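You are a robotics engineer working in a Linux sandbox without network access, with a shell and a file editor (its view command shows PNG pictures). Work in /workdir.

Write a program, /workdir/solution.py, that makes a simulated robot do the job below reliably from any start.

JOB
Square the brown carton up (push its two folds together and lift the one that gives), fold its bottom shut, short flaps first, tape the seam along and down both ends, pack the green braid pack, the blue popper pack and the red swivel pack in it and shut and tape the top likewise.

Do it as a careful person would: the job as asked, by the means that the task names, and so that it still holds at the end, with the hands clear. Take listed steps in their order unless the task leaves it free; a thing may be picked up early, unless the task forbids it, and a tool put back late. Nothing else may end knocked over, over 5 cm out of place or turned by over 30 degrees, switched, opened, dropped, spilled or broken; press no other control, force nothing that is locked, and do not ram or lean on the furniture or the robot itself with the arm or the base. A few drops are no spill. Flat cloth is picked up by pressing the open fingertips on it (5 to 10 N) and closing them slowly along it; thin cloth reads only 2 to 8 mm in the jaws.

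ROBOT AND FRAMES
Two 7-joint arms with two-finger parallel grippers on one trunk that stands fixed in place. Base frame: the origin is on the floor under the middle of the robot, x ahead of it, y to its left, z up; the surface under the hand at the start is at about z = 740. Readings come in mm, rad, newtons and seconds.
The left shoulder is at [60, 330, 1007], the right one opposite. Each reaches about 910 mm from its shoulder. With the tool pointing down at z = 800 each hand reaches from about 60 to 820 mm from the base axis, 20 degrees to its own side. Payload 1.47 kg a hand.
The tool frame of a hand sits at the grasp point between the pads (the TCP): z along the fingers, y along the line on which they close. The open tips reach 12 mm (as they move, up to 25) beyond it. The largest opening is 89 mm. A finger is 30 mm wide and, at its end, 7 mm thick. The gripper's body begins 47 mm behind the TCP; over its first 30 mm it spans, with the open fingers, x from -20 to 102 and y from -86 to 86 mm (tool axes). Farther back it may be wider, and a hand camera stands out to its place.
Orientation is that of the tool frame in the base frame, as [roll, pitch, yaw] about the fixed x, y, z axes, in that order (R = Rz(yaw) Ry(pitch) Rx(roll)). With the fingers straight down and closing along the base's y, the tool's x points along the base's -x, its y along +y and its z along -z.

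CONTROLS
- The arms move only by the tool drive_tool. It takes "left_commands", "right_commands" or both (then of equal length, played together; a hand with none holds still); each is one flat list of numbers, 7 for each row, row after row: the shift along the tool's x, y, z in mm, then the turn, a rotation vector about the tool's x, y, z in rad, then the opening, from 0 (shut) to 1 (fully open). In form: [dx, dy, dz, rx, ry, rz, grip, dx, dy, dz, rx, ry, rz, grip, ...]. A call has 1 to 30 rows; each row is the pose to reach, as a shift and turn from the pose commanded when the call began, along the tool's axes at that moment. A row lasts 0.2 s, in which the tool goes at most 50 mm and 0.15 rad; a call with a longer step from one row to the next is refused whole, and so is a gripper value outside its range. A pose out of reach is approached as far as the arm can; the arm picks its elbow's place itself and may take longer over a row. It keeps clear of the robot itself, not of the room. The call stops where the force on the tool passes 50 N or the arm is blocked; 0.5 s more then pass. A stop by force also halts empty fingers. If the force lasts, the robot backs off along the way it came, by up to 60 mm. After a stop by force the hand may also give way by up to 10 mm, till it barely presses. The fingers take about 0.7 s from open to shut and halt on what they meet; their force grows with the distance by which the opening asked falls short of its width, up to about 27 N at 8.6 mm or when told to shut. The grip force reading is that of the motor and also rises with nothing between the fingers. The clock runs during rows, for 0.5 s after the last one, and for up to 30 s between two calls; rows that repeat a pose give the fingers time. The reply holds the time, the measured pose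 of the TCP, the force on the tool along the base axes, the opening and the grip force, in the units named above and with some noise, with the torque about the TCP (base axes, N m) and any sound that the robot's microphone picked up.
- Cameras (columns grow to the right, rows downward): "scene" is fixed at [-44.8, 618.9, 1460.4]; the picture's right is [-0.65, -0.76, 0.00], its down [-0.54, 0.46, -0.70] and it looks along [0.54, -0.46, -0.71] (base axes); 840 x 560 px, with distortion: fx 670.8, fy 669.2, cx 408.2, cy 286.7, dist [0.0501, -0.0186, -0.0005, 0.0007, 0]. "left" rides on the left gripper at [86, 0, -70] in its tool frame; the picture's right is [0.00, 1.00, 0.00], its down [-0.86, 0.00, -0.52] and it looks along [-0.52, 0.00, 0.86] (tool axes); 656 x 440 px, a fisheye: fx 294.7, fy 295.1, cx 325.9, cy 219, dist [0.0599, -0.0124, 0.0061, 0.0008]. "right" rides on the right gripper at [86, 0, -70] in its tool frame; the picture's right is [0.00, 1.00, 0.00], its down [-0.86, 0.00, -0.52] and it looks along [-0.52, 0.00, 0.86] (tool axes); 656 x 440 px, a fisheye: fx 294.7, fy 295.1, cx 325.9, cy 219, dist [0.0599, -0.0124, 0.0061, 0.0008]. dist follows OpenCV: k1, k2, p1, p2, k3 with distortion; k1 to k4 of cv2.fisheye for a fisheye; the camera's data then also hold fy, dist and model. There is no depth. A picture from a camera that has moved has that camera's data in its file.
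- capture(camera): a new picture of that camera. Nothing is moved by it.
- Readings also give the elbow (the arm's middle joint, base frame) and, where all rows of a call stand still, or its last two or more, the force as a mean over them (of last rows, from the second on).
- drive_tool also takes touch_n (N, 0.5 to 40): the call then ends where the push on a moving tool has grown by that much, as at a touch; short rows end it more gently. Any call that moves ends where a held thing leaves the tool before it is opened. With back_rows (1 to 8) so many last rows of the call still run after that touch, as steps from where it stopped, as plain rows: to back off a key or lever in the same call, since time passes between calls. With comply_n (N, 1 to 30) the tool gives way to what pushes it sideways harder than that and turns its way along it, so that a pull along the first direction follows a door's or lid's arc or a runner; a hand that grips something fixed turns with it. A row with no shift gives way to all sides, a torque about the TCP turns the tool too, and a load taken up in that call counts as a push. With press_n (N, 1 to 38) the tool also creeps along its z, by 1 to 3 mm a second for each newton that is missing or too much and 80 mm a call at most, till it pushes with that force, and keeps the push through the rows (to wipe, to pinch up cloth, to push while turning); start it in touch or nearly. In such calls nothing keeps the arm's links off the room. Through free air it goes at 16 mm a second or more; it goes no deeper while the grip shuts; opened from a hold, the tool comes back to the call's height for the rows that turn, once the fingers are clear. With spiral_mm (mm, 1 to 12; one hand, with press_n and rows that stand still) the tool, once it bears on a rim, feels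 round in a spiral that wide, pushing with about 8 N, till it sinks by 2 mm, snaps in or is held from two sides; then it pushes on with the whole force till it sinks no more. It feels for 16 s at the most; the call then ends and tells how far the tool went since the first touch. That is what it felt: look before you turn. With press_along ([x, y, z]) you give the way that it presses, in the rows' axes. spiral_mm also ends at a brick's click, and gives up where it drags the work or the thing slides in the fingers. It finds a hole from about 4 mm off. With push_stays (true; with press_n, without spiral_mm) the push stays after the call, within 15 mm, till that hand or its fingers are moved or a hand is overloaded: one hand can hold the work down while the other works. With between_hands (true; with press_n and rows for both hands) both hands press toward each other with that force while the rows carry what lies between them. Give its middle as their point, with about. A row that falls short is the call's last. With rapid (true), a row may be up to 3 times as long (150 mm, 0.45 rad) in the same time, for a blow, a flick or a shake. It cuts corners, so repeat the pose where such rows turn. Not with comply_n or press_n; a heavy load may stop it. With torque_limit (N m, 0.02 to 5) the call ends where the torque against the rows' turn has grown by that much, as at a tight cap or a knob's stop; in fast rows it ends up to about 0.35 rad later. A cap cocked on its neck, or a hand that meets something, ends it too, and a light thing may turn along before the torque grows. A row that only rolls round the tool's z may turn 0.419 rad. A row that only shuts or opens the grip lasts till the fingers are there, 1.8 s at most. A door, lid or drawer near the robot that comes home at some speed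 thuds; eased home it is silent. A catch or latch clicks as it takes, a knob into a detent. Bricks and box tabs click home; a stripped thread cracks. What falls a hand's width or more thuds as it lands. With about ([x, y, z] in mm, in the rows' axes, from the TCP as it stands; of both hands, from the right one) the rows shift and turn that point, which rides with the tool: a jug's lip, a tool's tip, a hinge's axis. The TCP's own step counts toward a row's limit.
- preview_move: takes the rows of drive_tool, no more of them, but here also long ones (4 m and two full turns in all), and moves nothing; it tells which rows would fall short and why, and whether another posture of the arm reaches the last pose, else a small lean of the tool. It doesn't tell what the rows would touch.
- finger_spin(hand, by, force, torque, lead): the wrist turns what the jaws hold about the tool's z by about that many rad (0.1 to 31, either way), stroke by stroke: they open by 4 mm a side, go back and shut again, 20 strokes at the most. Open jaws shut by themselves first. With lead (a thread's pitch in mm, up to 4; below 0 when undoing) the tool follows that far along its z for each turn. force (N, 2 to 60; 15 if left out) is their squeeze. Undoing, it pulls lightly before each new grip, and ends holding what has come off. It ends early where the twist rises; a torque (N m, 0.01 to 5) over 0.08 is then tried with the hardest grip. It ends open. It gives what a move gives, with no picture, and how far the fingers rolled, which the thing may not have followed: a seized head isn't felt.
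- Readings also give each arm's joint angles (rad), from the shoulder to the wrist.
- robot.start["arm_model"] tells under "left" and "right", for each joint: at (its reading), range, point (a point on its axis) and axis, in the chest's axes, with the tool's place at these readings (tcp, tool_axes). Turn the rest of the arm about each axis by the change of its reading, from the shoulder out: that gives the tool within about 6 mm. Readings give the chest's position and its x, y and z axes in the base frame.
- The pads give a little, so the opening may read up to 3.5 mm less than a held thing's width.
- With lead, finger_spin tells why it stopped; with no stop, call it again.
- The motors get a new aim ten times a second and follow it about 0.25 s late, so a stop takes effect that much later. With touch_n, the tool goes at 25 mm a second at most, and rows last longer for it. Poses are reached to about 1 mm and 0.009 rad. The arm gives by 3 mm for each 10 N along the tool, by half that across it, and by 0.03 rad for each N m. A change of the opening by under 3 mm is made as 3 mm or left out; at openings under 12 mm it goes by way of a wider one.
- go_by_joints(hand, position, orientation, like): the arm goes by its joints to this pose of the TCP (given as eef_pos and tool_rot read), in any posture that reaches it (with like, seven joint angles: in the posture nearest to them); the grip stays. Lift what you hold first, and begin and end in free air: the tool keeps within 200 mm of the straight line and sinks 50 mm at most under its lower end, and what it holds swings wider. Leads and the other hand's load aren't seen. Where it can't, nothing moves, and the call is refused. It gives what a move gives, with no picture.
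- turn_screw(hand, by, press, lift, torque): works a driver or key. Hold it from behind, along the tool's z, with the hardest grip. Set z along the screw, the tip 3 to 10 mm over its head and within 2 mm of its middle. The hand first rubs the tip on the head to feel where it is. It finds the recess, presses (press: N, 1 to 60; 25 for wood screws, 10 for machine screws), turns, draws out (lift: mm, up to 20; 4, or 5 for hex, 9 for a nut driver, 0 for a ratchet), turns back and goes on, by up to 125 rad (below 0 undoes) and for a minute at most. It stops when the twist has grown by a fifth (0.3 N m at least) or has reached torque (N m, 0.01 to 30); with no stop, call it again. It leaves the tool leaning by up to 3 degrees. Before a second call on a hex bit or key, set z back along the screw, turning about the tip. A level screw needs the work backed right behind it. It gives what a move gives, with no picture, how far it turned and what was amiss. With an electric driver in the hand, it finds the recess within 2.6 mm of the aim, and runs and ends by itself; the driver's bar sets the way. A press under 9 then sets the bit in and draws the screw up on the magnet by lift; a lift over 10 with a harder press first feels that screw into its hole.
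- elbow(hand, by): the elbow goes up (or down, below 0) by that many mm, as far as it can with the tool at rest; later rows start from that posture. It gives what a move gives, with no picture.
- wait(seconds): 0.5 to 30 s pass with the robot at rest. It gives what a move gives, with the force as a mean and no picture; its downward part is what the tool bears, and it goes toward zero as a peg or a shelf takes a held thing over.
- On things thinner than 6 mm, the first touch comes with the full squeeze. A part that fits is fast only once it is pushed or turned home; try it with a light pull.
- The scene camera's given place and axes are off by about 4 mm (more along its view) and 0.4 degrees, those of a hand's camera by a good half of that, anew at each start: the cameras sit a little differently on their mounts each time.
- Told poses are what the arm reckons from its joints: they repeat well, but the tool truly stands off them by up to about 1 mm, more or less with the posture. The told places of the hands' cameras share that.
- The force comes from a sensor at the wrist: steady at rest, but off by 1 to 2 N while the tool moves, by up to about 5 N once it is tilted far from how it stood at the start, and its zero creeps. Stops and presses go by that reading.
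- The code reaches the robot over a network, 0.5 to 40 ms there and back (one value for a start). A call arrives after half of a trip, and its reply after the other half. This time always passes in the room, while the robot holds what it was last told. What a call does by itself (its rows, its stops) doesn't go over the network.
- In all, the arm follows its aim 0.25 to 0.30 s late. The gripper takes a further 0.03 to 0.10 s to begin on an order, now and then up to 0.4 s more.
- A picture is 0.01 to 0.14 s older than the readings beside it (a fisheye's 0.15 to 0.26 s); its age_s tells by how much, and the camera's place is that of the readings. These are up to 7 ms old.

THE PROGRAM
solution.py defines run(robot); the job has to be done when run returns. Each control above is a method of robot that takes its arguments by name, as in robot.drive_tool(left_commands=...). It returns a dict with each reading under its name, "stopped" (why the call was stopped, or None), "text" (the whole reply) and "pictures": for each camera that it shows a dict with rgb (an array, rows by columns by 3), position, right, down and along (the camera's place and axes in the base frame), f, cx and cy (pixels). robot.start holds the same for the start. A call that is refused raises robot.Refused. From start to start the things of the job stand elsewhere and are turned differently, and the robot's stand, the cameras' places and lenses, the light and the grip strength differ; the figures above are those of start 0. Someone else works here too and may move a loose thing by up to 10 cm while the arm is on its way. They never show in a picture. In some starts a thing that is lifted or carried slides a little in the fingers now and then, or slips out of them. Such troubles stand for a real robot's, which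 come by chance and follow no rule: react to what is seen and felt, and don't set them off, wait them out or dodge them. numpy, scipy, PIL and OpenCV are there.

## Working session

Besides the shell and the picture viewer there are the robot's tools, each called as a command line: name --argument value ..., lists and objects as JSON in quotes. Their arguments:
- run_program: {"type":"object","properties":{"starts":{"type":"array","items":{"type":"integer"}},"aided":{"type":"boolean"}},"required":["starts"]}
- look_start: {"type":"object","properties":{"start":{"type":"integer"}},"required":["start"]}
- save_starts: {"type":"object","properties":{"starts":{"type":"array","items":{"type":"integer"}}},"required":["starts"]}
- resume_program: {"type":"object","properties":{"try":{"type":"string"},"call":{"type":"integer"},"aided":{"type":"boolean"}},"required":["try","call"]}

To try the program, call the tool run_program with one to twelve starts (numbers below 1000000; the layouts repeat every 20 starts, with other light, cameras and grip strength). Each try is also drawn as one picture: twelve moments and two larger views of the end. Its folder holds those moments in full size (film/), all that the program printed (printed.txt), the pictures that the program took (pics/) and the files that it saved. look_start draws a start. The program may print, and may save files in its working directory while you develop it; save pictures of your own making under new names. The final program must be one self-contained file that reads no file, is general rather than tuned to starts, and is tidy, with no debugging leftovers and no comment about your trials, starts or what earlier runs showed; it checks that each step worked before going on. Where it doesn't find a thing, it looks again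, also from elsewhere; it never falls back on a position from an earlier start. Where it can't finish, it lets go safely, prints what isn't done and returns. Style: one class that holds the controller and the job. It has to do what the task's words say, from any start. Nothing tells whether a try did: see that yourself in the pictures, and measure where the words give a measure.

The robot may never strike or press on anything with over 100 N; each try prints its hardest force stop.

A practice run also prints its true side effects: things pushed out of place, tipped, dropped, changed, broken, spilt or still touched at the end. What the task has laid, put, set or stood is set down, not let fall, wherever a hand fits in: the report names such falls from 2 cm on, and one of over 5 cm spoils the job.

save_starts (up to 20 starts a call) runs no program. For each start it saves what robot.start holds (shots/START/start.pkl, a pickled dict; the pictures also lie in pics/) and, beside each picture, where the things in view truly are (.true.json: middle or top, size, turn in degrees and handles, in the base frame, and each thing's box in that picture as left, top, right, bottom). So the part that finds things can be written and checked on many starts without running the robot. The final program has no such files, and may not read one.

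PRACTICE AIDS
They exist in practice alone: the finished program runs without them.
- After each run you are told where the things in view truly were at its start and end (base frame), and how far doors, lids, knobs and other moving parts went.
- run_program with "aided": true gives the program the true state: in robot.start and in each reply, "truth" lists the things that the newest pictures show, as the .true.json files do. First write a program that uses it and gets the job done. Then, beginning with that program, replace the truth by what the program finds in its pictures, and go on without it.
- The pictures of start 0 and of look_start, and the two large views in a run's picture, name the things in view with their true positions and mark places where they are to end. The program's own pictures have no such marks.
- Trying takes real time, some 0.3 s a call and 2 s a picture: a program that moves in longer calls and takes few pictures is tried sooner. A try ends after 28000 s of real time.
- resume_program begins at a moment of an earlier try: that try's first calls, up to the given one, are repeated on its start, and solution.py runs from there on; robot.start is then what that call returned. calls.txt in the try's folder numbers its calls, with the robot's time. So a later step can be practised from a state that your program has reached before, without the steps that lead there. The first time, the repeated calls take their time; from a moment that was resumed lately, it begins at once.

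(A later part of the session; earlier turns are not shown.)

```bash
cd /workdir; cat src/d_vision.py
```

```text
    # ------------------------------------------------------------------ pictures

    def picture(self, hand):
        return self.call('capture', camera=hand)['pictures'][hand]

    def look(self, hand, target):
        """A picture from a hand at rest, with its edges and the part that the robot hides in front of a target."""
        time.sleep(.4)
        view = dict(self.picture(hand), hand=hand, evidence={})
        view['told'] = pose(view['position'], np.transpose([view['right'], view['down'], view['along']]))
        view['camera'], view['rays'] = view['told'] @ self.mount[hand], self.rays(view)
        view['range'], half = norm(target - view['position']), self.state[hand + '_opening'] / 2
        own = [[x, side * (half + out), z - (z > 0) * half ** 2 / 170, radius] for side in (-1, 1)
               for x, out, z, radius in ((9, 4, 17, 13), (0, 4, 14, 16), (0, 6, 0, 17), (0, 9, -18, 20), (0, 17, -42, 24))]
        own += [[0, y, -75, 42] for y in (-50, -25, 0, 25, 50)]
        other = self.arm_balls(OTHER[hand])
        other = other[norm(other[:, :3] - view['position'], axis=1) < view['range']]
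        view['clear'] = view['rays'][..., 2] > cos(61)
        for *centre, radius in carried(inv(view['camera']), np.vstack([carried(self.at(hand), np.array(own)), other])):
            view['clear'] &= view['rays'] @ centre < np.sqrt(max(np.dot(centre, centre) - radius ** 2, 0))
        view['edges'] = self.edge_maps(view)
        light = np.log(cv2.GaussianBlur(view['rgb'].astype(np.float32), None, 1) + 6)
        view['tint'] = light - self.white.setdefault(hand, self.neutral(light))
        return view

    @staticmethod
    def neutral(light):
        """A camera's colour cast, from a wide view: its bright parts that are least brown are floor and walls."""
        light = light[::3, 110:-110:3].reshape(-1, 3)
        light = light[light.sum(1) > np.median(light.sum(1))]
        order = np.argsort(light @ [1, 0, -1])
        return np.median(light[order[len(order) // 20:len(order) // 4]], 0)

    @staticmethod
    def bent(view, angle):
        """How far from the picture's middle, in focal lengths, the fisheye shows what lies at an angle (rad) to its axis."""
        k, square = np.float32(view['dist']), angle * angle
        return angle * (1 + square * (k[0] + square * (k[1] + square * (k[2] + square * k[3]))))

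    def rays(self, view):
        """Each pixel's line of sight, along the camera's axes."""
        rows, columns = np.indices(view['rgb'].shape[:2])
        u, v = (columns - view['cx']) / view['f'], (rows - view['cy']) / view['fy']
        radius, angles = np.hypot(u, v) + 1e-9, np.linspace(0, 1.5, 300)
        angle = np.interp(radius, self.bent(view, angles), angles)
        return np.dstack([u / radius * np.sin(angle), v / radius * np.sin(angle), np.cos(angle)]).astype(np.float32)

    def pixels(self, view, x, y, z):
        """The columns and rows of points given along the camera's axes."""
        radius = np.sqrt(x * x + y * y) + 1e-6
        scale = self.bent(view, np.minimum(np.arctan2(radius, z), 1.5)) / radius
        return view['cx'] + view['f'] * scale * x, view['cy'] + view['fy'] * scale * y

    def sample(self, view, image, points):
        """An image's values at points of the room."""
        u, v = self.pixels(view, *place(inv(view['camera']), points).T[:, None].astype(np.float32))
        return cv2.remap(image.astype(np.float32), u, v, cv2.INTER_LINEAR)[0]

    def calibrate(self, views):
        """Corrects how the cameras sit on the hands, so that the lines of sight to spots seen twice meet."""
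        sift, pairs = cv2.SIFT_create(1200, contrastThreshold=.015), []
        for view in views:
            spots, view['looks'] = sift.detectAndCompute(cv2.cvtColor(view['rgb'], cv2.COLOR_RGB2GRAY), view['clear'].astype(np.uint8))
            spots = np.float32([[spot.pt for spot in spots]]) - .25
            rays = cv2.remap(view['rays'], spots, None, cv2.INTER_LINEAR)[0].astype(float)
            view['spots'] = rays / norm(rays, axis=1, keepdims=True)
        for a, b in itertools.combinations(views, 2):
            alike = [(best.queryIdx, best.trainIdx) for best, second in cv2.BFMatcher().knnMatch(a['looks'], b['looks'], 2)
                     if best.distance < .8 * second.distance]
            if len(alike) > 15 and norm(a['position'] - b['position']) > 60:
                pairs.append((a, b, a['spots'][np.transpose(alike)[0]], b['spots'][np.transpose(alike)[1]]))

        def misses(errors):
            self.mount = dict(zip(HANDS, small_poses(errors.reshape(2, 6) * MOUNT_ERROR)))
            for view in views:
                view['camera'] = view['told'] @ self.mount[view['hand']]
            angles = []
            for a, b, A, B in pairs:
                A, B, base = A @ a['camera'][:3, :3].T, B @ b['camera'][:3, :3].T, unit((b['camera'] - a['camera'])[:3, 3])
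                angles.append(np.cross(A, B) @ base / np.sqrt(2.001 - (A @ base) ** 2 - (B @ base) ** 2))
            return np.concatenate(angles)
        errors = np.zeros(12)
        for scale in (.006, .0015) if pairs else ():
            fair = np.abs(misses(errors)) < 5 * scale
            errors = least_squares(lambda errors: np.append(misses(errors)[fair] / scale, errors), errors, loss='cauchy').x
            misses(errors)

    # ------------------------------------------------------------------ shapes in pictures

    @staticmethod
    def edge_maps(view):
        """For eight directions, how clearly an edge of brightness or colour runs through each pixel."""
        red, green, blue = np.moveaxis(np.log(view['rgb'].astype(np.float32) + 15), 2, 0)
        image = cv2.GaussianBlur(np.dstack([(red + green + blue) / 3, red - blue, 2 * (red - green)]), None, .7)
        slopes, maps = [cv2.Sobel(image, -1, 1 - k, k) for k in (0, 1)], []
        rows, columns = np.mgrid[-7:8, -7:8]
        for angle in np.arange(8) * 22.5:
            c, s = float(cos(angle)), float(sin(angle))
            streak = np.exp(-((c * columns + s * rows) / 5) ** 2 - ((c * rows - s * columns) / .7) ** 2)
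            maps.append(norm(cv2.filter2D(c * slopes[1] - s * slopes[0], -1, streak / streak.sum()), axis=2))
        maps = np.dstack(maps)
        return maps / (maps + np.float32(KNEE * np.median(maps[view['clear']])))

    @staticmethod
    def coloured(view, colour):
        weights, least, worth = COLOURS[colour]
        return cv2.morphologyEx(np.float32(worth * (view['tint'] @ weights > least)), cv2.MORPH_CLOSE, np.ones((7, 7)))

    def evidence(self, view, colour, blur):
        """The edge maps less their surroundings and, as a ninth map, the colour; all widened by a blur in mm."""
        if (colour, blur) not in view['evidence']:
            sigma = max(.5, blur * view['f'] / view['range'])
            edges = cv2.GaussianBlur(view['edges'], None, sigma) - cv2.GaussianBlur(view['edges'], None, 4 + 2 * sigma)
            maps = np.dstack([edges, cv2.GaussianBlur(self.coloured(view, colour), None, sigma) - .7])
            view['evidence'][colour, blur] = np.pad(maps * view['clear'][..., None], ((1, 1), (1, 1), (0, 0))).astype(np.float16)
        return view['evidence'][colour, blur]

    @staticmethod
    def in_sight(points, faces, camera):
        """Which points no face hides."""
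        normals = np.cross(faces[:, 1], faces[:, 2])
        into = inv(np.stack([faces[:, 1], faces[:, 2], normals / norm(normals, axis=1, keepdims=True)], 2))
        near, far = np.einsum('fij,fj->fi', into, camera - faces[:, 0]), np.einsum('fij,pfj->pfi', into, points[:, None] - faces[:, 0])
        behind = far[..., 2] * np.sign(near[:, 2]) < -1.5
        through = near[:, :2] + (far[..., :2] - near[:, :2]) * (near[:, 2] / np.where(behind, near[:, 2] - far[..., 2], 1))[..., None]
        return ~(behind & (np.abs(through - .5) < .501).all(2)).any(1)

    def marks(self, view, shape, T, spacing):
        """Points on the edges and faces that a shape shows to the camera: their places, directions (none on faces) and weights."""
        edges, faces, camera = np.array(shape.edges, float), np.array(shape.faces, float), place(inv(T), view['camera'][:3, 3])
        lengths = norm(edges[:, 1] - edges[:, 0], axis=1)
        counts = np.ceil(lengths / spacing).astype(int)
        owner, share = np.repeat(np.arange(len(edges)), counts), np.concatenate([(np.arange(n) + .5) / n for n in counts])
        runs = (edges[:, 1] - edges[:, 0])[owner]
        points = edges[owner, 0] + share[:, None] * runs
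        seen = self.in_sight(points, faces, camera)
        points, runs, owner = points[seen], runs[seen] / lengths[owner[seen], None], owner[seen]
        sights = np.float32((points - camera) / norm(points - camera, axis=1, keepdims=True))
        across = np.float32(np.cross(runs, sights) + 1e-9)
        weights = (lengths / counts)[owner] * norm(across, axis=1)
        across, scale = across / norm(across, axis=1, keepdims=True), float(norm(camera))
        apart = (1 - sights @ sights.T) * float(scale / spacing) ** 2 + (across @ sights.T * scale / 4) ** 2 + 4 - 4 * (across @ across.T) ** 2
        weights /= np.maximum(np.exp(-np.minimum(apart, 20)) @ np.float32(weights) / (2.5 * spacing), 1)    # edges in one line count once
        shares = (.06, .35, .65, .94)
        patches = np.array(list(itertools.product([1], shares, shares))) @ faces
        areas = np.abs(((patches - camera) * np.cross(faces[:, 1], faces[:, 2])[:, None]).sum(2)) / norm(patches - camera, axis=2)
        seen = self.in_sight(np.vstack(patches), faces, camera)
        patches, areas = np.vstack(patches)[seen], (areas.ravel() * lengths.sum() / areas.sum() / 5)[seen]
        return np.vstack([points, patches]), np.vstack([runs, 0 * patches]), np.append(weights, areas)

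    def match(self, view, colour, marks, poses, blur):
        """For each pose and mark, how well the picture bears it out."""
        points, runs, weights = marks
        poses = (inv(view['camera']) @ poses)[:, :3].astype(np.float32)
        local = poses[..., :3] @ points.T.astype(np.float32) + poses[..., 3:]
        u, v = self.pixels(view, *local.transpose(1, 0, 2))
        ahead = self.pixels(view, *(local + poses[..., :3] @ runs.T.astype(np.float32)).transpose(1, 0, 2))
        layer = np.where(runs.any(1), np.rint(np.arctan2(ahead[1] - v, ahead[0] - u) * (8 / np.pi)).astype(int) % 8, 8)
        maps = self.evidence(view, colour, blur)
        return maps[np.clip(v + 1.5, 0, len(maps) - 1).astype(int), np.clip(u + 1.5, 0, maps.shape[1] - 1).astype(int), layer] * weights

    def score(self, views, shape, T, blur=1.5):
        """How well the pictures bear out a shape at a pose."""
        return sum(self.match(view, shape.colour, self.marks(view, shape, T, 6), T[None], blur).sum() for view in views)

    def support(self, views, shape, T):
        """The score per length of the edges that the pictures could show."""
        shown = .25 * sum(norm(np.subtract(*edge)) for edge in shape.edges)
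        for view in views:
            points, runs, weights = self.marks(view, shape, T, 6)
            shown += self.sample(view, view['clear'], place(T, points)) @ (weights * runs.any(1))
        return self.score(views, shape, T, 1) / shown

    def fit(self, views, shape, start, spread):
        """The pose of a shape that suits the pictures best, within a spread (three shifts, three turns) of a start."""
        size = np.ptp(np.reshape(shape.edges, (-1, 3)), axis=0).max()
        chance, spread, per_mm = np.random.default_rng(0), np.array(spread, float), np.repeat([.8, 100 / size], 3)
        blurs = [blur for blur in (10, 6, 3) if blur < spread.max() / 8] + [1.5, 1.5, 1.5]
        count = int(np.clip(3 * np.prod(np.maximum(spread / per_mm / blurs[0], 1)), 600, 40000))
        tries, best = chance.uniform(-1, 1, (count, 6)) * spread, start
        for stage, blur in enumerate(blurs):
            poses, scores = start @ small_poses(tries), 0
            for view in views:
                marks = self.marks(view, shape, best, size / (9 if len(tries) > 2000 else 25))
                scores = scores + np.concatenate([self.match(view, shape.colour, marks, poses[k:k + 1000], blur).sum(1)
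                                                  for k in range(0, len(poses), 1000)])
            order = np.argsort(-scores)
            if stage == len(blurs) - 1:
                return start @ small_poses(tries[order[:20]].mean(0))[0]
            distinct = order[np.sort(np.unique(np.rint(tries[order] / per_mm / blur / 2), return_index=True, axis=0)[1])]
            kept = tries[distinct[:60 >> stage if stage < len(blurs) - 2 else 1]]
            best, jitter = poses[order[0]], chance.normal(0, 1, (600, 6)) * np.minimum(spread, blur * per_mm)
            tries = np.vstack([kept, np.resize(kept, (600, 6)) + jitter])

    # ------------------------------------------------------------------ finding

    def seek(self, views, name, guesses, reach, turn):
        """Of some guesses (a shape and a pose each), the one that suits best after a search round it: its number and pose."""
        fits = [(k, self.fit(views, shape, T, (span, span, 0, 0, 0, angle)))
                for k, (shape, T) in enumerate(guesses) for span, angle in ((12, 4), (reach, turn))]
        best, T = max(fits, key=lambda fit: self.score(views, guesses[fit[0]][0], fit[1]))
        shape = guesses[best][0]
        if self.support(views, shape, T) < LEAST_SUPPORT * COLOURS[shape.colour][2]:
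            raise RuntimeError(f'the {name} is not found')
        return best, T

    def survey(self):
        """Looks over the table from above, at each attempt from elsewhere, and finds the things on it."""
        views, first = [], self.spot is None
        for hand, y in (('right', -150), ('left', 300)):
            side, aside = SIDE[hand], 60 * (self.attempt % 3)
            sights = [([390, y + 140 * side, 1230], [500, y - 140 * side, TABLE], Z),
                      ([470, y + 90 * side, 1260], [480, y + 60 * side, TABLE], rot(Z, 70 * side)[:, 0])] * first
            sights += [([360 + aside, y + 60 * side, 1250], [560, y + 60 * side, TABLE], X), ([480, y + aside * side, 1300], [500, y, TABLE], X)]
            self.nudge(hand, max(1120 - self.at(hand)[2, 3], 0) * Z, loose=True)
            self.grip[hand] = 1
            for camera, target, up in sights:
                self.travel(hand, [viewing(camera, target, up)])
                views.append(self.look(hand, np.array(target)))
        if first:
            self.calibrate(views)
            self.find_things(views[2:4] + views[6:])
        else:
            self.find_again(views)

    def find_things(self, views):
        """Finds all things for the first time and picks a spot for the work."""
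        self.box = self.seek(views, 'carton', [(carton_shape(90, FLAT, self.flaps), flat_pose(510, 150, 0))], 220, 45)[1]
        self.gun = self.seek(views[2:], 'tape gun', [(gun_shape(), flat_pose(540, 500, 0, GUN_LEVEL))], 250, 60)[1]
        for colour, size in PACKS.items():
            self.packs[colour] = self.seek(views[:2], colour + ' pack', [(block(size, colour), flat_pose(500, -200, 0, BOARD))], 250, 90)[1]
        under = flat_pose(*np.mean([T[:2, 3] for T in self.packs.values()], 0), 0)
        self.board = self.seek(views[:2], 'board', [(block(BOARD_SIZE, 'white'), under)], 70, 90)[1]
        rim, (x, y) = Shape([[-300 * Y, 300 * Y]], [[-300 * Y, 30 * X, 600 * Y]], 'brown'), self.box[:2, 3]
        edge = self.fit(views, rim, flat_pose(x - 200, 100, 0), (120, 0, 0, 0, 0, 2))[0, 3]
        beside_board = outline(self.board, BOARD_SIZE)[:, 1].max() + 168
        self.spot, self.back = np.array([max(edge + 122, min(x - 10, 450)), min(max(100, beside_board), y + 20)]), (x + 150, y)

    def find_again(self, views):
        """Finds the things after a failure, when they may have been pushed or have fallen."""
        states = self.likely_states()
        best, self.box = self.seek(views, 'carton', [(carton_shape(*state, self.flaps), self.box) for state in states], 220, 45)
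        self.roll, self.wall = states[best]
        guesses = [(gun_shape(flipped), flat_pose(self.back[0] - 50, self.back[1] + 270, yaw, GUN_LEVEL))
                   for flipped in (False, True) for yaw in range(0, 360, 90)]
        best, self.gun = self.seek(views[2:], 'tape gun', guesses, 320, 45)
        self.flipped = best > 3
        for colour in self.packs:
            with suppress(RuntimeError):
                self.seek_pack(views[:2], colour, 300)

    def likely_states(self):
        """The rolls and wall angles that a failed step may have left the carton with."""
        if self.roll == 90 and not self.flaps[-1].any():
            return [(90, wall) for wall in (FLAT, 15, 30, 45, 60, 75, 90, 105)] + [(180, 90)]
        return [((self.roll + turn) % 360, 90) for turn in ((0, -90, 90) if len(self.packs) == len(PACKS) else (0,))]

    def find_box(self, hands=HANDS):
        """Like the other finders, gives how far the thing was from where it was thought to be."""
        known = self.box
        self.seek_box(hands)
        return moved(known, self.box)

    def seek_box(self, hands):
        views = [self.look(hand, np.append(self.box[:2, 3], (TABLE + 2 * self.carton_top()) / 3)) for hand in hands]
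        self.box = self.seek(views, 'carton', [(carton_shape(self.roll, self.wall, self.flaps), self.box)], 110, 25)[1]
        return views

    def watch(self, hands=HANDS, measure=None):
        """Looks at the carton from over its ends and may take a measure of it. Gives the pictures."""
        middle = np.append(self.box[:2, 3], self.carton_top())
        for hand in hands:
            side, self.grip[hand] = SIDE[hand], 1
            turn = rot(Z, side * max(side * heading(self.box), -5))
            sight = viewing(middle + turn @ [-30 - 50 * (self.attempt % 2), 220 * side, 270], middle - 110 * Z, Z)
            if steps_between(self.aimed[hand], sight, 25, 6) > 1:
                self.travel(hand, [sight])
        views = self.seek_box(hands)
        if measure:
            measure(views)
            self.box = self.fit(views, carton_shape(self.roll, self.wall, self.flaps), self.box, (8, 8, 0, 0, 0, 2))
        return views

    def measure_wall(self, views):
        guesses = [(wall, self.box @ pose(85 * (cos(wall) - cos(self.wall)) * Y)) for wall in np.arange(max(self.wall - 20, FLAT), self.wall + 20)]
        self.wall, self.box = max(guesses, key=lambda guess: self.score(views, carton_shape(90, guess[0], self.flaps), guess[1]))

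    def measure_flaps(self, views, which):
        flaps = self.flaps[self.upper_end()]
        for k in which:
            scores, expected = {}, flaps[k]
            for angle in range(0, 91 if k < 2 else 67, 3):
                flaps[k] = angle
                scores[angle] = self.score(views, carton_shape(self.roll, 90, self.flaps), self.box, 2) - min(abs(angle - expected), 30) / 2
            flaps[k] = max(scores, key=scores.get)

    def tape_contrast(self, view, y, z=0):
        """How much more orange than the card beside them both sides of the seam are, at a place on the lid or an end wall."""
        points = [[x * side, y + step * (z == 0), z + step * (z < 0)]
                  for xs in ((5, 11), (42, 50)) for side in (-1, 1) for x in xs for step in range(-6, 7, 2)]
        tints = self.sample(view, view['tint'] @ [1, 0, -1], place(self.lid(), points)).reshape(2, 2, -1)
        return np.median(tints[0], 1).min() - np.median(tints[1])

    def find_gun(self):
        known = self.gun
        self.gun = self.seek([self.look('left', known[:3, 3])], 'tape gun', [(gun_shape(self.flipped), known)], 110, 40)[1]
        return moved(known, self.gun)

    def check_gun(self):
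        """Measures how the gun sits in the fingers."""
        known = self.at('left') @ inv(self.gun_grasp)
        views = [self.look('left', place(known, [36, 11, 24]))]
        gun = max([self.fit(views, gun_shape(), known, spread) for spread in ((10, 1, 8, 0, 8, 0), (20, 1, 35, 0, 22, 0))],
                  key=lambda T: self.score(views, gun_shape(), T))
        if self.support(views, gun_shape(), gun) < LEAST_SUPPORT:
            raise RuntimeError('the tape gun is not seen in the fingers')
        self.gun_grasp = inv(gun) @ self.at('left')
        self.taken_from['left'] = self.gun @ self.gun_grasp

    def on_board(self, T, inset):
        return (np.abs(place(inv(self.board), T[:3, 3])) < np.divide(BOARD_SIZE, 2) - inset)[:2].all()

    def seek_pack(self, views, colour, reach):
        """A pack that was lifted may have fallen on another side, so that its sizes come in another order."""
        known, sizes = self.packs[colour], [PACKS[colour]]
        if colour == self.lifted:
            sizes = [size for size in itertools.permutations(PACKS[colour]) if size[0] > size[1]]
        for level in (BOARD, TABLE):
            guesses = [(block(size, colour), flat_pose(*known[:2, 3], heading(known), level)) for size in sizes]
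            best, T = self.seek(views, colour + ' pack', guesses, reach, 90)
            if self.on_board(T, -5):
                break
        self.packs[colour], self.size[colour] = T, sizes[best]

    def find_pack(self, colour):
        """Finds a pack, and the board and the other packs if they are in sight."""
        known = self.packs[colour]
        views = [self.look('right', known[:3, 3])]
        with suppress(RuntimeError):
            self.board = self.seek(views, 'board', [(block(BOARD_SIZE, 'white'), self.board)], 110, 30)[1]
        self.seek_pack(views, colour, 110)
        for other in [other for other in self.packs if other != colour]:
            with suppress(RuntimeError):
                self.seek_pack(views, other, 110)
        return moved(known, self.packs[colour])
```

```bash
cd /workdir; cat src/b_motion.py src/c_arms.py; cat src/mk.py
```

```text
class CartonPacker:
    """The controller of both arms and the job. A step that fails raises RuntimeError."""

    def __init__(self, robot):
        self.robot = robot
        self.state = dict(robot.start)
        self.arm_model = robot.start['arm_model']
        self.chest = np.array(robot.start['chest position'], float)
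        self.aimed = {hand: self.at(hand) for hand in HANDS}
        self.grip = {hand: 1. for hand in HANDS}
        self.load = {hand: None for hand in HANDS}            # balls that fill what a hand holds
        self.mount = {hand: np.eye(4) for hand in HANDS}      # corrects the told pose of a hand's camera
        self.white = {}                                       # how a hand's camera shows white
        self.spot, self.back = None, (550, 150)               # where to work; where the free part of the table ends
        self.box = self.gun = self.board = None               # poses on the table
        self.roll, self.wall = 90, FLAT
        self.flaps = {end: np.zeros(4) for end in (-1, 1)}    # bottom and top: two short flaps, two long ones
        self.packs, self.size = {}, dict(PACKS)               # the packs still to be packed, and their sizes as they lie
        self.gun_grasp, self.gun_home, self.flipped = GUN_GRASP, None, False
        self.lifted, self.taken_from = None, {}               # the last pack lifted; where each hand took its load
        self.attempt = 0                                      # at the present step; each looks from elsewhere

    # ------------------------------------------------------------------ readings and moves

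    def call(self, control, **arguments):
        reply = getattr(self.robot, control)(**arguments)
        self.state.update(reply)
        return reply

    def at(self, hand):
        return pose(self.state[hand + '_eef_pos'], Rotation.from_euler('xyz', self.state[hand + '_tool_rot']).as_matrix())

    def joints(self, hand):
        return np.array(self.state[hand + '_joint angles'], float)

    def force(self, hand):
        return np.array(self.state[hand + '_ft_force'], float)

    def row(self, hand, T):
        T = inv(self.aimed[hand]) @ T
        return [*T[:3, 3].tolist(), *Rotation.from_matrix(T[:3, :3]).as_rotvec().tolist(), float(self.grip[hand])]

    def drive(self, ways, step=40, turn=8, rest=0, loose=False, **options):
        """Moves hands together, each through its poses; a loose move may fall short. Gives True if a touch ended it."""
        hands, rows = list(ways), []
        ways = [[self.aimed[hand], *np.reshape(ways[hand], (-1, 4, 4))] for hand in hands]
        for legs in zip(*[zip(way, way[1:]) for way in ways]):
            n = max(steps_between(A, B, step, turn) for A, B in legs)
            rows += [[blend(A, B, k / n) for A, B in legs] for k in range(1, n + 1)]
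        rows += rows[-1:] * rest
        while rows:
            commands = {hand + '_commands': [v for row in rows[:30] for v in self.row(hand, row[i])] for i, hand in enumerate(hands)}
            reply = self.call('drive_tool', **commands, **options)
            stop = reply['stopped'] or ('out of reach' if 'out of reach' in reply['text'] else '')
            if not stop:
                self.aimed.update(zip(hands, rows[:30][-1]))
                rows = rows[30:]
                continue
            self.aimed.update({hand: self.at(hand) for hand in hands})
            if 'as much as was asked' in reply['text']:
                return True
            if loose and stop == 'out of reach':
                break
            if 'left the tool' not in stop or any(self.load[hand] is not None and hand + ' hand' in stop for hand in hands):
                raise RuntimeError('a move was stopped: ' + stop)
            nearest = np.argmin([norm(row[0][:3, 3] - self.aimed[hands[0]][:3, 3]) for row in rows[:30]])
            rows = rows[min(nearest + 1, len(rows) - 1):]
            return self.drive({hand: [row[i] for row in rows] for i, hand in enumerate(hands)}, step, turn, 0, loose, **options)
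        return False

    def nudge(self, hand, by, **options):
        return self.drive({hand: shift(by, self.aimed[hand])}, **options)

    def set_grip(self, **openings):
        self.grip.update(openings)
        self.drive({hand: self.aimed[hand] for hand in openings}, rest=1)

    def pushing(self, hand, direction, zero):
        return (zero - self.force(hand)) @ direction

    def push(self, hand, direction, force, reach, zero=None, give=.6):
        """Goes on along a direction until the hand pushes with a force. Gives False if it meets nothing."""
        zero = self.force(hand) if zero is None else zero
        end = shift(reach * direction, self.aimed[hand])
        if self.pushing(hand, direction, zero) < 2:
            self.drive({hand: end}, step=2.5, touch_n=2.5)
        for _ in range(12):
            missing = force - self.pushing(hand, direction, zero)
            if abs(missing) < .8 + force / 20:
                return True
            if (self.at(hand) - end)[:3, 3] @ direction > -.5 and missing > 0:
                return False
            self.nudge(hand, np.clip(give * missing, -6, 6) * direction, step=3, rest=1)
        return False

    def press(self, hand, force):
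        """Presses down from where the hand is; the push stays till it moves again."""
        self.drive({hand: self.aimed[hand]}, rest=8, press_n=force, press_along=(-self.aimed[hand][2, :3]).tolist(), push_stays=True)

    def travel(self, hand, way, obstacles=NOTHING):
        """Brings a hand through free air to the start of a way, in a posture that suits the whole way."""
        around = self.arm_balls(OTHER[hand])
        others, self.aimed[hand] = np.vstack([around, obstacles]), self.at(hand)
        cost, passed = self.follow(hand, self.joints(hand)[None], [self.aimed[hand], way[0]], around)
        straight = max(cost[0], self.follow(hand, passed[:, -1], way, others)[0][0])
        if not (self.free(hand, passed, around)[0] and self.in_reach(hand, way)):
            straight = np.inf
        if straight > .9:
            costs, passed = self.postures(hand, way, others)
            targets = passed[:, 0]
            for attempt in range(10):
                best = np.argmin(costs + .06 * np.abs(targets - self.joints(hand)).sum(1))
                if costs[best] > straight - .3:
                    break
                if costs[best] > 12 or attempt == 9:
                    raise RuntimeError(f'the {hand} arm finds no way')
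                route = self.route(hand, targets[best], around, attempt)
                if route:
                    if self.swing(hand, route) and self.in_reach(hand, way):
                        break
                    straight = np.inf
                costs = costs + (np.abs(targets - targets[best]).max(1) < .4)
        self.drive({hand: way[0]})

    def in_reach(self, hand, way):
        rows = [v for T in way for v in self.row(hand, T)]
        return 'fall short' not in self.robot.preview_move(**{hand + '_commands': rows})['text']

    def swing(self, hand, route):
        """Goes through postures by the joints, in short legs. Gives False if the robot refuses or picks another posture."""
        for goal in route:
            here = self.joints(hand)
            for posture in np.linspace(here, goal, int(np.abs(goal - here).max() / .8 + 1.9))[1:]:
                (p,), (R,) = self.forward(hand, posture[None])[:2]
                try:
                    reply = self.call('go_by_joints', hand=hand, position=p.tolist(), like=posture.tolist(),
                                      orientation=Rotation.from_matrix(R).as_euler('xyz').tolist())
                except self.robot.Refused:      # the robot passes through a stretched wrist, but doesn't stop in one
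                    continue
                self.aimed[hand] = self.at(hand)
                if reply['stopped']:
                    raise RuntimeError('a move was stopped: ' + reply['stopped'])
                if np.abs(self.joints(hand) - posture).max() > .4:
                    return False
            if np.abs(self.joints(hand) - goal).max() > .4:
                return False
        return True

    def approach(self, plan, look, obstacles=NOTHING):
        """Brings the hands to the start of their planned ways and looks again, until the thing has stayed where it was."""
        for _ in range(4):
            for hand, way in plan().items():
                self.travel(hand, way, obstacles)
            if look() < 12:
                return plan()
        raise RuntimeError('a thing is not where it was seen')

    def grasp(self, hand, plan, look, width):
        """Follows a thing down to the second pose of the planned way and shuts the fingers on it. Gives the way."""
        for _ in range(4):
            way = self.approach(plan, look)[hand]
            self.drive({hand: shift(35 * Z, way[1])})
            if look() < 12:
                break
            self.drive({hand: way[0]})
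        else:
            raise RuntimeError('a thing is not where it was seen')
        way = plan()[hand]
        self.drive({hand: shift(30 * Z, way[1])})
        if self.drive({hand: way[1]}, step=5, touch_n=7):
            raise RuntimeError('the fingers did not get round the thing')
        self.set_grip(**{hand: 0 if hand == 'left' else (width - 6) / 89})
        if abs(self.state[hand + '_opening'] - width + 1.5) > 3:
            raise RuntimeError('the thing is not in the fingers')
        self.taken_from[hand] = way[1]
        return way

    def put_back(self, hand):
        """Sets what a hand holds down where it was taken from."""
        self.travel(hand, [shift(260 * Z, self.taken_from[hand]), self.taken_from[hand]])
        if hand == 'left':
            self.check_gun()
        home = self.taken_from[hand]
        self.drive({hand: shift(14 * Z, home)}, step=25, rest=1)
        if not self.push(hand, -Z, 4, 30):
            raise RuntimeError('nothing was felt under the thing')
        self.load[hand] = None
        self.set_grip(**{hand: min(1, (self.state[hand + '_opening'] + 30) / 89)})
        self.nudge(hand, -40 * home[:3, 2], step=10)
        self.nudge(hand, 150 * Z + 25 * home[:3, 2], loose=True)

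    def back_off(self):
        """Lifts the hands clear after a failure; the gun goes first, as its tape may still hold on to the carton."""
        self.call('wait', seconds=1)
        for hand in HANDS:
            self.aimed[hand], opening = self.at(hand), self.state[hand + '_opening']
            if opening < 89 * self.grip[hand] + 2:
                self.load[hand] = None
            elif self.load[hand] is None:
                self.set_grip(**{hand: min(1, (opening + 8) / 89)})
        for hands in [HANDS] if self.load['left'] is None else [['left'], ['right']]:
            for lift, backward in ((12, 1), (300, 0)):
                self.drive({hand: shift(np.clip(1080 - T[2, 3], 0, lift) * (Z - backward * T[:3, 2]), T)
                            for hand, T in self.aimed.items() if hand in hands}, step=lift / 20 + 3, loose=True)

    # ------------------------------------------------------------------ arm postures

    def forward(self, hand, Q):
        """For rows of joint angles: the tool's place and axes, and each joint's point and axis."""
        model, n = self.arm_model[hand], len(Q)
        R, t = np.tile(np.eye(3), (n, 1, 1)), np.tile(self.chest, (n, 1))
        points, axes = np.zeros((2, n, 7, 3))
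        for j in range(7):
            axis, point = unit(model['axis'][j]), np.array(model['point'][j])
            points[:, j], axes[:, j] = R @ point + t, R @ axis
            K, angle = np.cross(np.eye(3), axis), (Q[:, j] - model['at'][j])[:, None, None]
            R = R @ (np.eye(3) + np.sin(angle) * K + (1 - np.cos(angle)) * (K @ K))
            t = points[:, j] - R @ point
        return R @ np.array(model['tcp']) + t, R @ np.array(model['tool_axes']).T, points, axes

    def solve(self, hand, T, Q, rounds):
        """Moves rows of joint angles toward a pose by least steps, as the arm does; also gives what is left."""
        low, high = np.array(self.arm_model[hand]['range']).T
        for k in range(rounds + 1):
            p, R, points, axes = self.forward(hand, Q)
            error = np.hstack([(T[:3, 3] - p) / 300, Rotation.from_matrix(T[:3, :3] @ R.transpose(0, 2, 1)).as_rotvec()])
            if k == rounds:
                return Q, np.abs(error).max(1)
            J = np.concatenate([np.cross(axes, p[:, None] - points) / 300, axes], 2)
            step = (J @ np.linalg.solve(J.transpose(0, 2, 1) @ J + .001 * np.eye(6), error[..., None]))[..., 0]
            Q = np.clip(Q + step * np.minimum(1, .4 / (np.abs(step).max(1, keepdims=True) + 1e-9)), low, high)

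    def balls(self, hand, Q):
        """Balls that fill the arm from the upper arm to the fingers, and its load, for rows of joint angles."""
        p, R, points, axes = self.forward(hand, Q)
        shoulder, upper, elbow, wrist = (points[:, j] for j in (1, 2, 3, 4))
        along = axes[:, 4] * np.sign(np.sum(axes[:, 4] * (wrist - elbow), 1, keepdims=True))
        centres = [shoulder + t * (upper - shoulder) for t in (.35, .7)] + [elbow]
        centres += [wrist - back * along for back in (280, 200, 130, 65, 0)]
        fingers = [[0, side * 42 * self.grip[hand], -8, 20] for side in (-1, 1)]
        held = np.vstack([GRIPPER_BALLS, fingers, NOTHING if self.load[hand] is None else self.load[hand]])
        centres = np.concatenate([np.stack(centres, 1), p[:, None] + held[:, :3] @ R.transpose(0, 2, 1)], 1)
        radii = np.concatenate([[62, 62, 68, 56, 52, 52, 55, 55], held[:, 3]])
        return np.concatenate([centres, np.broadcast_to(radii[:, None], (len(Q), len(radii), 1))], 2)

    def arm_balls(self, hand):
        return self.balls(hand, self.joints(hand)[None])[0]

    def own_gap(self, hand, balls):
        """How far the wrist, the hand and its load keep from the arm's own base and upper arm."""
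        base = np.array([[self.chest[0] + 60, 330 * SIDE[hand], z, 70] for z in (820, 910, 1000)])
        return np.minimum(gap(balls[:, 6:], base), gap(balls[:, 8:], balls[:, None, :3]))

    def strain(self, hand, Q, others):
        """How bad postures are: near a joint's end, twisted, folded tight, low, or near the robot or other balls."""
        low, high = np.array(self.arm_model[hand]['range']).T
        balls = self.balls(hand, Q)
        cost = 10 * np.maximum(.3 - np.minimum(Q - low, high - Q).min(1), 0)
        cost += np.maximum(np.abs(Q[:, [0, 2]]) - 1.8, 0) @ [2, 1] + np.maximum(-Q[:, 5] - .5, 0) / 2
        cost += 3 * np.maximum(.75 - Q[:, 3], 0) + 5 * np.maximum(Q[:, 3] - 2.7, 0) + 20 * np.maximum(Q[:, 3] - 2.88, 0)
        cost += np.maximum(1200 - balls[:, 2, 2], 0) / 300 + np.maximum(TABLE + 150 - (balls[:, :8, 2] - balls[:, :8, 3]).min(1), 0) / 40
        mast = gap(balls, MAST_BALLS)
        for distance, margin in ((mast, 50), (self.own_gap(hand, balls), 30), (gap(balls[:, :10], others), 70), (gap(balls[:, 10:], others), 12)):
            cost += np.maximum(margin - distance, 0) / 30
        return cost + np.maximum(20 - mast, 0) / 10

    def follow(self, hand, Q, way, others):
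        """Follows a way from several postures: the worst strain of each, and the postures passed."""
        worst, passed = np.zeros(len(Q)), []
        for T in refine(way, 45, 10):
            before, (Q, error) = Q, self.solve(hand, T, Q, 3)
            cost = self.strain(hand, Q, others) + 200 * np.maximum(error - .004, 0)
            worst = np.maximum(worst, cost + 10 * np.maximum(np.abs(Q - before).max(1) - .4, 0))
            passed.append(Q)
        return worst, np.stack(passed, 1)

    def postures(self, hand, way, others):
        """Postures at the start of a way: their worst strain along it and the postures they pass, best first."""
        seeds = np.random.default_rng(0).uniform([-2, -1.2, -2, .8, -2.6, -1.2, -2.6], [2, 1.2, 2, 2.6, 2.6, 2.4, 2.6], (150, 7))
        seeds[:40] = self.joints(hand) + (seeds[:40] - seeds.mean(0)) / 2
        Q, error = self.solve(hand, way[0], seeds, 25)
        cost, passed = self.follow(hand, Q[error < max(.003, error.min() + 1e-6)], way, others)
        order = np.argsort(cost)
        return cost[order], passed[order]

    def free(self, hand, paths, around):
        """Whether paths of postures keep their distance from everything, or at least as much as their ends do."""
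        Q = paths.reshape(-1, 7)
        balls = self.balls(hand, Q)
        x, y, z, radius = np.moveaxis(balls, 2, 0)
        behind = np.maximum.reduce([self.back[0] + .3 * (z - TABLE) - x, np.abs(y - self.back[1]) - 290, z - 1040]) - radius
        aside = np.minimum.reduce([800 - np.abs(y), x + 200, 1650 - z])
        spare = np.array([(z - radius).min(1) - TABLE - 85, behind.min(1), aside.min(1), self.carton_gap(balls) - 30, gap(balls, around) - 25,
                          gap(balls, MAST_BALLS) - 15, self.own_gap(hand, balls) - 10, 300 * (2.8 - Q[:, 3])])
        spare = np.minimum(spare, 0).reshape(-1, *paths.shape[:2])
        return (spare.min(2) > spare[..., [0, -1]].min(2) - 6).all(0)

    def route(self, hand, target, around, attempt):
        """Postures that lead through free air to a target, by a detour if need be; none if there is no such route."""
        here, (low, high) = self.joints(hand), np.array(self.arm_model[hand]['range']).T
        aside = np.random.default_rng(attempt).normal(0, 1, (599, 7)) * np.linspace(.1 + .1 * attempt, 1.3, 599)[:, None]
        vias = np.vstack([target, np.clip((here + target) / 2 + aside, low + .25, high - .25)])
        for via in np.split(vias[np.argsort(norm(vias - here, axis=1) + norm(vias - target, axis=1))], 30):
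            paths = np.concatenate([np.linspace(here, via, 36, axis=1), np.linspace(via, target, 24, axis=1)], 1)
            for middle in via[self.free(hand, paths, around)]:
                return [middle, target]
        return []
#!/usr/bin/env python3
"""mk.py aided|dev|final [last=K] [from=RUN:K]"""
import sys, glob, base64, pickle, os, py_compile
mode = sys.argv[1]; opt = dict(a.split('=') for a in sys.argv[2:])
parts = sorted(glob.glob('/workdir/src/[a-g]_*.py'))
s = ''.join(open(p).read() for p in parts)
if mode == 'final':
    s += open('/workdir/src/y_final.py').read()
else:
    res = None
    if 'from' in opt:
        r, k = opt['from'].split(':'); r, _, st = r.partition('s'); d = glob.glob(f'/workdir/runs/{int(r):03d}_start{st or "*"}')[0]
        b = open(f'{d}/s{int(k):02d}.state', 'rb').read(); b = pickle.dumps(dict(pickle.loads(b), k=int(opt['k']))) if 'k' in opt else b; res = base64.b64encode(b).decode()
        print('resume', os.path.basename(d), 'call', pickle.loads(b)['n'])
    if 'pic' in opt:
        r, k = opt['pic'].split(':'); r, _, st = r.partition('s'); d = glob.glob(f'/workdir/runs/{int(r):03d}_start{st or "*"}')[0]
        p = pickle.load(open(glob.glob(f'{d}/p{int(k):03d}_*.pkl')[0], 'rb')); me = dict(p['me'], k=int(opt.get('k', 0)))
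        me['n'] = int(opt.get('call', p['n'])); del me['aimed']; res = base64.b64encode(pickle.dumps(me)).decode(); print('resume', os.path.basename(d), 'call', me['n'])
    white = {}
    if res:
        sys.path.insert(0, '/workdir/dev'); import vis
        try: white = {h: w.tolist() for h, w in vis.white_of(d).items()}
        except IndexError: pass
    s += open('/workdir/src/z_dev.py').read() + f"\nFAILS = {opt.get('fails', 4)}\nLAST = {opt.get('last', 99)}\nRESUME = {res!r}\nAGAIN = {opt.get('again', 0)}\nWHITE = {white}\n"
if 'exp' in opt: s += open(opt['exp']).read()
open('/workdir/solution.py', 'w').write(s); py_compile.compile('/workdir/solution.py', doraise=True)
```

```bash
cd /workdir; cat src/e_job.py src/g_run.py src/y_final.py
```

```text
    # ------------------------------------------------------------------ squaring

    def lower_wall(self):
        """The frame under the middle of the lying carton's lower wall."""
        return self.box @ pose(85 * cos(self.wall) * Y)

    def make_room(self):
        """Draws the flat carton aside if a finger wouldn't fit between a fold and the board or the gun."""
        def plan():
            on_top = self.box @ touching(10 * Z, UPRIGHT, (0, 0, 12))
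            return {'left': [shift(v, on_top) for v in (175 * Z, 15 * Z, by + 15 * Z, by + 175 * Z)]}
        for _ in range(4):
            board, gun = place(inv(self.lower_wall()), outline(self.board, BOARD_SIZE)), carried(inv(self.lower_wall()) @ self.gun, GUN_BALLS)
            least = board[np.abs(board[:, 0]) < 25, 1].max(initial=-999) - RIGHT_FOLD + 36
            most = (gun[:, 1] - gun[:, 3])[np.abs(gun[:, 0]) < gun[:, 3] + 20].min(initial=999) - LEFT_FOLD - 42
            aside = np.clip(0, least, most) if least < most else (least + most) / 2
            if abs(aside) < 5:
                return
            by = (aside + 2 * np.sign(aside)) * self.box[:3, 1]
            way = self.approach(plan, self.find_box)['left']
            self.drive({'left': way[1]})
            if not self.push('left', -Z, 9, 25):
                raise RuntimeError('the flat carton was not felt under the fingers')
            self.nudge('left', by, step=5)
            self.drive({'left': way[2:]}, step=20)
            self.find_box()
        raise RuntimeError('no room beside the flat carton')

    def square(self):
        if self.wall > FLAT:
            self.watch(measure=self.measure_wall)
        if self.wall < 10:
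            self.make_room()
        if self.wall < 55:
            self.raise_walls()
        for hold in (6, 20, 30):
            self.set_creases(hold)
            self.watch(measure=self.measure_wall)
            if self.wall > 86:
                break
        if abs(self.wall - 90) > 8:
            raise RuntimeError('the carton does not stay square')
        self.wall = 90

    def raise_walls(self):
        """Pushes the two folds together and lifts the right one till the walls stand."""
        def blocker(out, up=0, tilt=0):
            return self.lower_wall() @ touching([0, LEFT_FOLD + 8 - tilt / 12 + out, 1.5 + tilt / 12 + up], rot(X, -tilt) @ UPRIGHT)

        def lifter(out, up=0, angle=self.wall):
            return self.lower_wall() @ touching([0, RIGHT_FOLD + 163 - 171 * cos(angle) - out,
                                                 2.5 + 171 * (sin(angle) - sin(FLAT)) - angle / 9 + up], UPRIGHT)

        # The walls' angle, the squeeze and how far the carton has slid to the right.
        stages = np.array([(2, 8, 0), (6, 16, 0), (10, 22, 0), (15, 18, 3), (25, 12, 10), (35, 8, 20), (50, 5, 45), (65, 3, 75),
                           (80, 2, 100), (90, 2, 110)])
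        stages = stages[stages[:, 0] >= self.wall]
        stages[:, 2] -= stages[0, 2]

        def plan():
            return {'right': [lifter(9, 170), lifter(9, 12)] + [lifter(slid - lead / 2, 0, a) for a, lead, slid in stages],
                    'left': [blocker(14, 170), blocker(14, 12)] + [blocker(-slid - lead / 2, 0, np.clip(a - 30, 0, 45))
                                                                    for a, lead, slid in stages]}
        self.set_grip(left=0, right=0)
        ways = self.approach(plan, self.find_box)
        self.drive({hand: shift(25 * Z, ways[hand][1]) for hand in HANDS})
        zero = self.force('left')
        if self.drive({'left': blocker(14, 1.5), 'right': lifter(9, 1.5)}, step=4, touch_n=4):
            raise RuntimeError('the fingers did not get down beside the folds')
        self.drive({'left': blocker(14), 'right': lifter(9)})
        for k, (angle, _, _) in enumerate(stages, 2):
            self.drive({hand: ways[hand][k] for hand in HANDS}, step=6)
            if not (1 if 5 < angle < 40 else -9) < self.pushing('left', -self.box[:3, 1], zero) < 42:
                raise RuntimeError('the walls did not rise')
        self.box, self.wall = self.lower_wall() @ pose(-(stages[-1, 2] + 2) * Y), 90
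        self.press('right', 10)
        if (self.at('right') - ways['right'][-1])[2, 3] < -12:
            raise RuntimeError('the raised fold was lost')
        self.drive({'left': [shift(self.box[:3, :3] @ [0, 40, 40], self.aimed['left']), self.on_tube(90, 60, 170)]})

    def on_tube(self, angle, up, y=30):
        """The left fingertip over the upper wall of the lying carton, whose end walls stand at an angle."""
        return self.lower_wall() @ touching([0, y - 169 * cos(angle), 7 + 169 * sin(angle) + up], UPRIGHT)

    def set_creases(self, hold):
        """Leans the walls far past square and holds them there, so that they spring back to square."""
        angle, self.grip['left'] = self.wall, 0
        self.travel('left', [self.on_tube(angle, 60), self.on_tube(angle, 0), self.on_tube(135, 0)])
        self.drive({'left': self.on_tube(angle, 12)})
        if not self.push('left', -Z, 7, 25):
            raise RuntimeError('the upper wall was not felt')
        sunk = (self.aimed['left'] - self.on_tube(angle, 0))[2, 3]
        if self.at('right')[2, 3] < 1000:
            self.nudge('right', self.box[:3, :3] @ [0, -8, 15], step=5)
            self.nudge('right', self.box[:3, :3] @ [0, -60, 80])
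        self.drive({'left': [self.on_tube(a, sunk) for a in np.linspace(angle, 133, 10)]}, step=6)
        self.call('wait', seconds=hold)
        self.drive({'left': [self.on_tube(a, sunk + (133 - a) / 6) for a in np.linspace(133, 88, 10)]}, step=6)
        self.drive({'left': self.on_tube(88, 90)}, step=20)
        self.box, self.wall = self.lower_wall(), 90

    # ------------------------------------------------------------------ turning and folding

    def upper_end(self):
        return {0: 1, 180: -1}.get(self.roll)

    def lid(self):
        """The frame in the middle of the upper face, as it lies when the flaps are shut."""
        return shift((MIDDLE_HEIGHT[self.roll] + HALF_HEIGHT) * Z, self.box)

    def carton_top(self):
        if self.upper_end() is None:
            return TABLE + 7 + 170 * sin(self.wall)
        return self.lid()[2, 3] + LONG_FLAP * cos(min(90, self.flaps[self.upper_end()].min()))

    def carton_gap(self, balls):
        """The least distance from each set of balls to the carton."""
        if self.box is None:
            return np.full(len(balls), 999)
        half = [137 if self.roll % 180 else 92, 127 + 85 * abs(cos(self.wall)), self.carton_top() - TABLE]
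        return (norm(np.maximum(np.abs(place(inv(self.box), balls[..., :3])) - half, 0), axis=2) - balls[..., 3]).min(1)

    def turn_to(self, roll, yaw=0):
        """Stands the carton on the work spot, with its top (roll 0) or its bottom (180) up."""
        if self.roll != roll and heading(self.box) < -12:       # rolled from there, the right arm would come too near the mast
            self.carry(flat_pose(*self.spot, 0))
        while self.roll != roll:
            self.carry(flat_pose(*self.spot, 0), 90)
        if moved(self.box, flat_pose(*self.spot, yaw)) > 35:
            self.carry(flat_pose(*self.spot, yaw))

    def carry(self, target, roll=0):
        """Clamps the carton between the hands by its end walls and sets it down at a target, rolled about the seam's axis."""
        begun, rolled = self.roll, (self.roll + roll) % 360
        first, last = MIDDLE_HEIGHT[self.roll], MIDDLE_HEIGHT[rolled]
        high = 175 if roll else first + 8
        toward_top = 18 if 0 in (self.roll, rolled) else 0
        clear = self.carton_top() - TABLE + 60

        def clamp(hand, t, height, gap, slant=None):
            side, frame = SIDE[hand], blend(self.box, target, t)
            point = rot(Y, begun + t * roll) @ [0, side * (HALF_LENGTH + gap), toward_top] + height * Z
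            if slant is None:       # the left wrist keeps away from its shoulder
                slant = roll * (t - .5 + (hand == 'left') * (510 - frame[0, 3]) / 650)
            R = rot(Y, slant) @ aim([0, -side * cos(55), -sin(55)], -Z)
            return frame @ touching(point, R, (-15, 0, 21))

        def move(stations, **options):
            self.drive({hand: [clamp(hand, *station) for station in stations] for hand in HANDS}, **options)

        def squeeze():
            return np.mean([self.pushing(hand, -SIDE[hand] * self.box[:3, 1], zero[hand]) for hand in HANDS])

        def plan():
            stations = ((0, clear, 70, -25), (0, first, 22), (0, high, 0), (.5, high, 0), (1, high, 0), (1, last, 0), (1, 280, 65, -20))
            return {hand: [clamp(hand, *station) for station in stations] for hand in HANDS}
        self.set_grip(left=.55, right=.55)
        self.approach(plan, self.find_box)
        move([(0, first + 50, 30), (0, first, 22)])
        zero, gap = {hand: self.force(hand) for hand in HANDS}, -2.
        move([(0, first, gap)], step=5, rest=1)
        for _ in range(3):
            if abs(squeeze() - 9) > 1.5:
                gap += np.clip(.6 * (squeeze() - 9), -4, 4)
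                move([(0, first, gap)], step=3, rest=1)
        if squeeze() < 5:
            raise RuntimeError('the carton was not felt between the hands')
        move([(0, high, gap)], step=15)
        move([(t, high, gap) for t in np.linspace(0, 1, 16)[1:]], step=15)
        move([(1, last + 6, gap)], step=12)
        move([(1, last - 1, gap)], step=3)
        move([(1, last - 1, 6)], step=3)
        move([(1, last, 25)], step=10)
        self.box, self.roll = target, rolled
        move([(1, last + 40, 50), (1, self.carton_top() - TABLE + 50, 65, -20)], loose=True)
        self.watch()

    def fold(self, roll):
        """Folds an end's short flaps, then its long ones; holds them down for longer if they spring back."""
        self.turn_to(roll)
        flaps = self.flaps[self.upper_end()]
        for fold, which, least in ((self.fold_short_flaps, [0, 1], 65), (self.fold_long_flaps, [2, 3], 36)):
            for hold in (5, 12, 25):
                if flaps[which].min() < least:
                    fold(hold)
                    self.watch(measure=lambda views: self.measure_flaps(views, which))
            if flaps[which].min() < least:
                raise RuntimeError('the flaps spring back too far')

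    def fold_short_flaps(self, hold):
        """Folds both short flaps at once, far past shut, so that they stay nearly down."""
        def finger(hand, angle, out=0, up=0):
            side = SIDE[hand]
            R = rot(X, -10 * side) @ aim(-Z, side * Y)
            along, edge = (72, -15) if angle <= 80 else (46, 15)
            point = rot(X, side * angle) @ [0, 2 * side, along] + [0, side * (SHORT_HINGE[1] + out), SHORT_HINGE[2] - HALF_HEIGHT + up]
            return self.lid() @ touching(point, R, (edge, 0, 25))

        begin = max(0, self.flaps[self.upper_end()][:2].min() - 10)
        angles = [*np.arange(begin, 80, 10), 80, 90, 102, 115, 127]

        def plan():
            return {hand: [finger(hand, 0, 25, 70), finger(hand, begin, 14)] + [finger(hand, a) for a in angles] for hand in HANDS}
        self.set_grip(left=0, right=0)
        ways = self.approach(plan, self.find_box)
        self.drive({hand: ways[hand][1] for hand in HANDS}, step=15)
        self.drive({hand: ways[hand][2:] for hand in HANDS}, step=8)
        self.call('wait', seconds=hold)
        self.drive({hand: [finger(hand, a) for a in (115, 102, 90, 80, 65, 50)] for hand in HANDS}, step=8)
        self.drive({hand: finger(hand, 0, 0, 80) for hand in HANDS})
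        self.flaps[self.upper_end()][:2] = 74

    def on_long_flap(self, hand, angle, y, out=0, up=0):
        """The left fingertip on the far long flap, or the right one on the near one."""
        side = SIDE[hand]
        along = 76 - min(angle, 50) / 5
        point = rot(Y, -side * angle) @ [2 * side, 0, along] + [side * (LONG_HINGE[0] + 15 + out), y, LONG_HINGE[2] - HALF_HEIGHT + 4 + up]
        return self.lid() @ touching(point, rot(X, -35 * side) @ UPRIGHT)

    def sweep(self, hand, y, angles=(0, 12, 25, 38, 50, 62, 74, 84, 93)):
        return [self.on_long_flap(hand, angle, y) for angle in angles]

    def far_flap(self):
        return 2 if self.roll else 3

    def fold_far_flap(self):
        """One hand keeps the short flaps down while the other folds the far long flap over them."""
        def keeper(up):
            return self.lid() @ touching([-28, 0, up - 3], rot(Y, -20) @ UPRIGHT, (0, 0, 12))

        def plan():
            return {'right': [keeper(135), keeper(35), keeper(0)],
                    'left': [self.on_long_flap('left', 0, 130, 25, 70), self.on_long_flap('left', 0, 85, 12),
                             *self.sweep('left', 85), *self.sweep('left', 10, (30, 93))]}
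        self.set_grip(left=0, right=1)
        ways = self.approach(plan, self.find_box)
        self.drive({'right': ways['right'][1]}, step=15)
        self.drive({'right': ways['right'][2]}, step=5)
        self.drive({'left': ways['left'][1]}, step=15)
        self.drive({'left': self.sweep('left', 85)}, step=6)
        self.call('wait', seconds=4)
        self.drive({'right': [keeper(20), keeper(135)]}, step=15)
        self.drive({'left': [*self.sweep('left', 85, (75, 60, 45, 30)), self.on_long_flap('left', 30, 130, 0, 70)]}, step=10)
        self.flaps[self.upper_end()][[0, 1, self.far_flap()]] = 88, 88, 51

    def fold_long_flaps(self, hold):
        """One hand presses the far long flap shut, and so holds the carton, while the other folds the near one."""
        def plan():
            return {'left': [self.on_long_flap('left', 25, 60, 0, 70), *self.sweep('left', 10)[2:]],
                    'right': [self.on_long_flap('right', 0, -50, 25, 70), self.on_long_flap('right', 0, 0, 12), *self.sweep('right', 0)]}
        if self.flaps[self.upper_end()][self.far_flap()] < 15:
            self.fold_far_flap()
        self.set_grip(left=0, right=0)
        ways = self.approach(plan, self.find_box)
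        self.drive({'left': ways['left'][1]}, step=15)
        self.drive({'left': ways['left'][2:-1]}, step=8)
        self.press('left', 14)
        self.drive({'right': ways['right'][1]}, step=15)
        self.drive({'right': ways['right'][2:]}, step=6)
        self.call('wait', seconds=hold + 3)
        self.drive({hand: self.sweep(hand, y, (75, 60, 45, 30)) for hand, y in zip(HANDS, (10, 0))}, step=8)
        self.drive({hand: self.on_long_flap(hand, 25, 60 * SIDE[hand], 0, 70) for hand in HANDS})
        self.flaps[self.upper_end()][:] = 88, 88, 51, 51

    # ------------------------------------------------------------------ the job

    def steps(self):
        return [('finding the things', lambda: self.spot is not None or self.survey()),
                ('squaring the carton', self.square),
                ('folding the bottom', lambda: self.fold(180)),
                ('taping the bottom', lambda: self.tape(180)),
                ('standing it upright', lambda: self.turn_to(0)),
                *[(f'packing the {colour} pack', lambda colour=colour: self.pack(colour)) for colour in PACKS],
                ('folding the top', lambda: self.fold(0)),
                ('taping the top', lambda: self.tape(0)),
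                ('putting the tape gun in its place', lambda: self.lay_gun(0))]

    def let_go(self):
        """Gets clear after a failure and puts back what the hands hold."""
        self.back_off()
        for hand in HANDS:
            if self.load[hand] is not None:
                self.put_back(hand)

    def persist(self, step):
        """Tries a step several times. Gives what went wrong at last, or None."""
        for self.attempt in range(6):
            try:
                if self.attempt:
                    self.let_go()
                    self.survey()
                step()
                return None
            except (RuntimeError, self.robot.Refused) as error:
                trouble = error
        return trouble

    def work(self):
        steps = self.steps()
        for done, (_, step) in enumerate(steps):
            trouble = self.persist(step)
            if trouble:
                with suppress(RuntimeError, self.robot.Refused):
                    self.let_go()
                    if self.gun_home is not None:
                        self.lay_gun(0)
                print(f'Stopped because {trouble}. Not done: ' + '; '.join(name for name, _ in steps[done:]) + '.')
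                return
        print('The carton is packed and taped.')


def run(robot):
    CartonPacker(robot).work()
```

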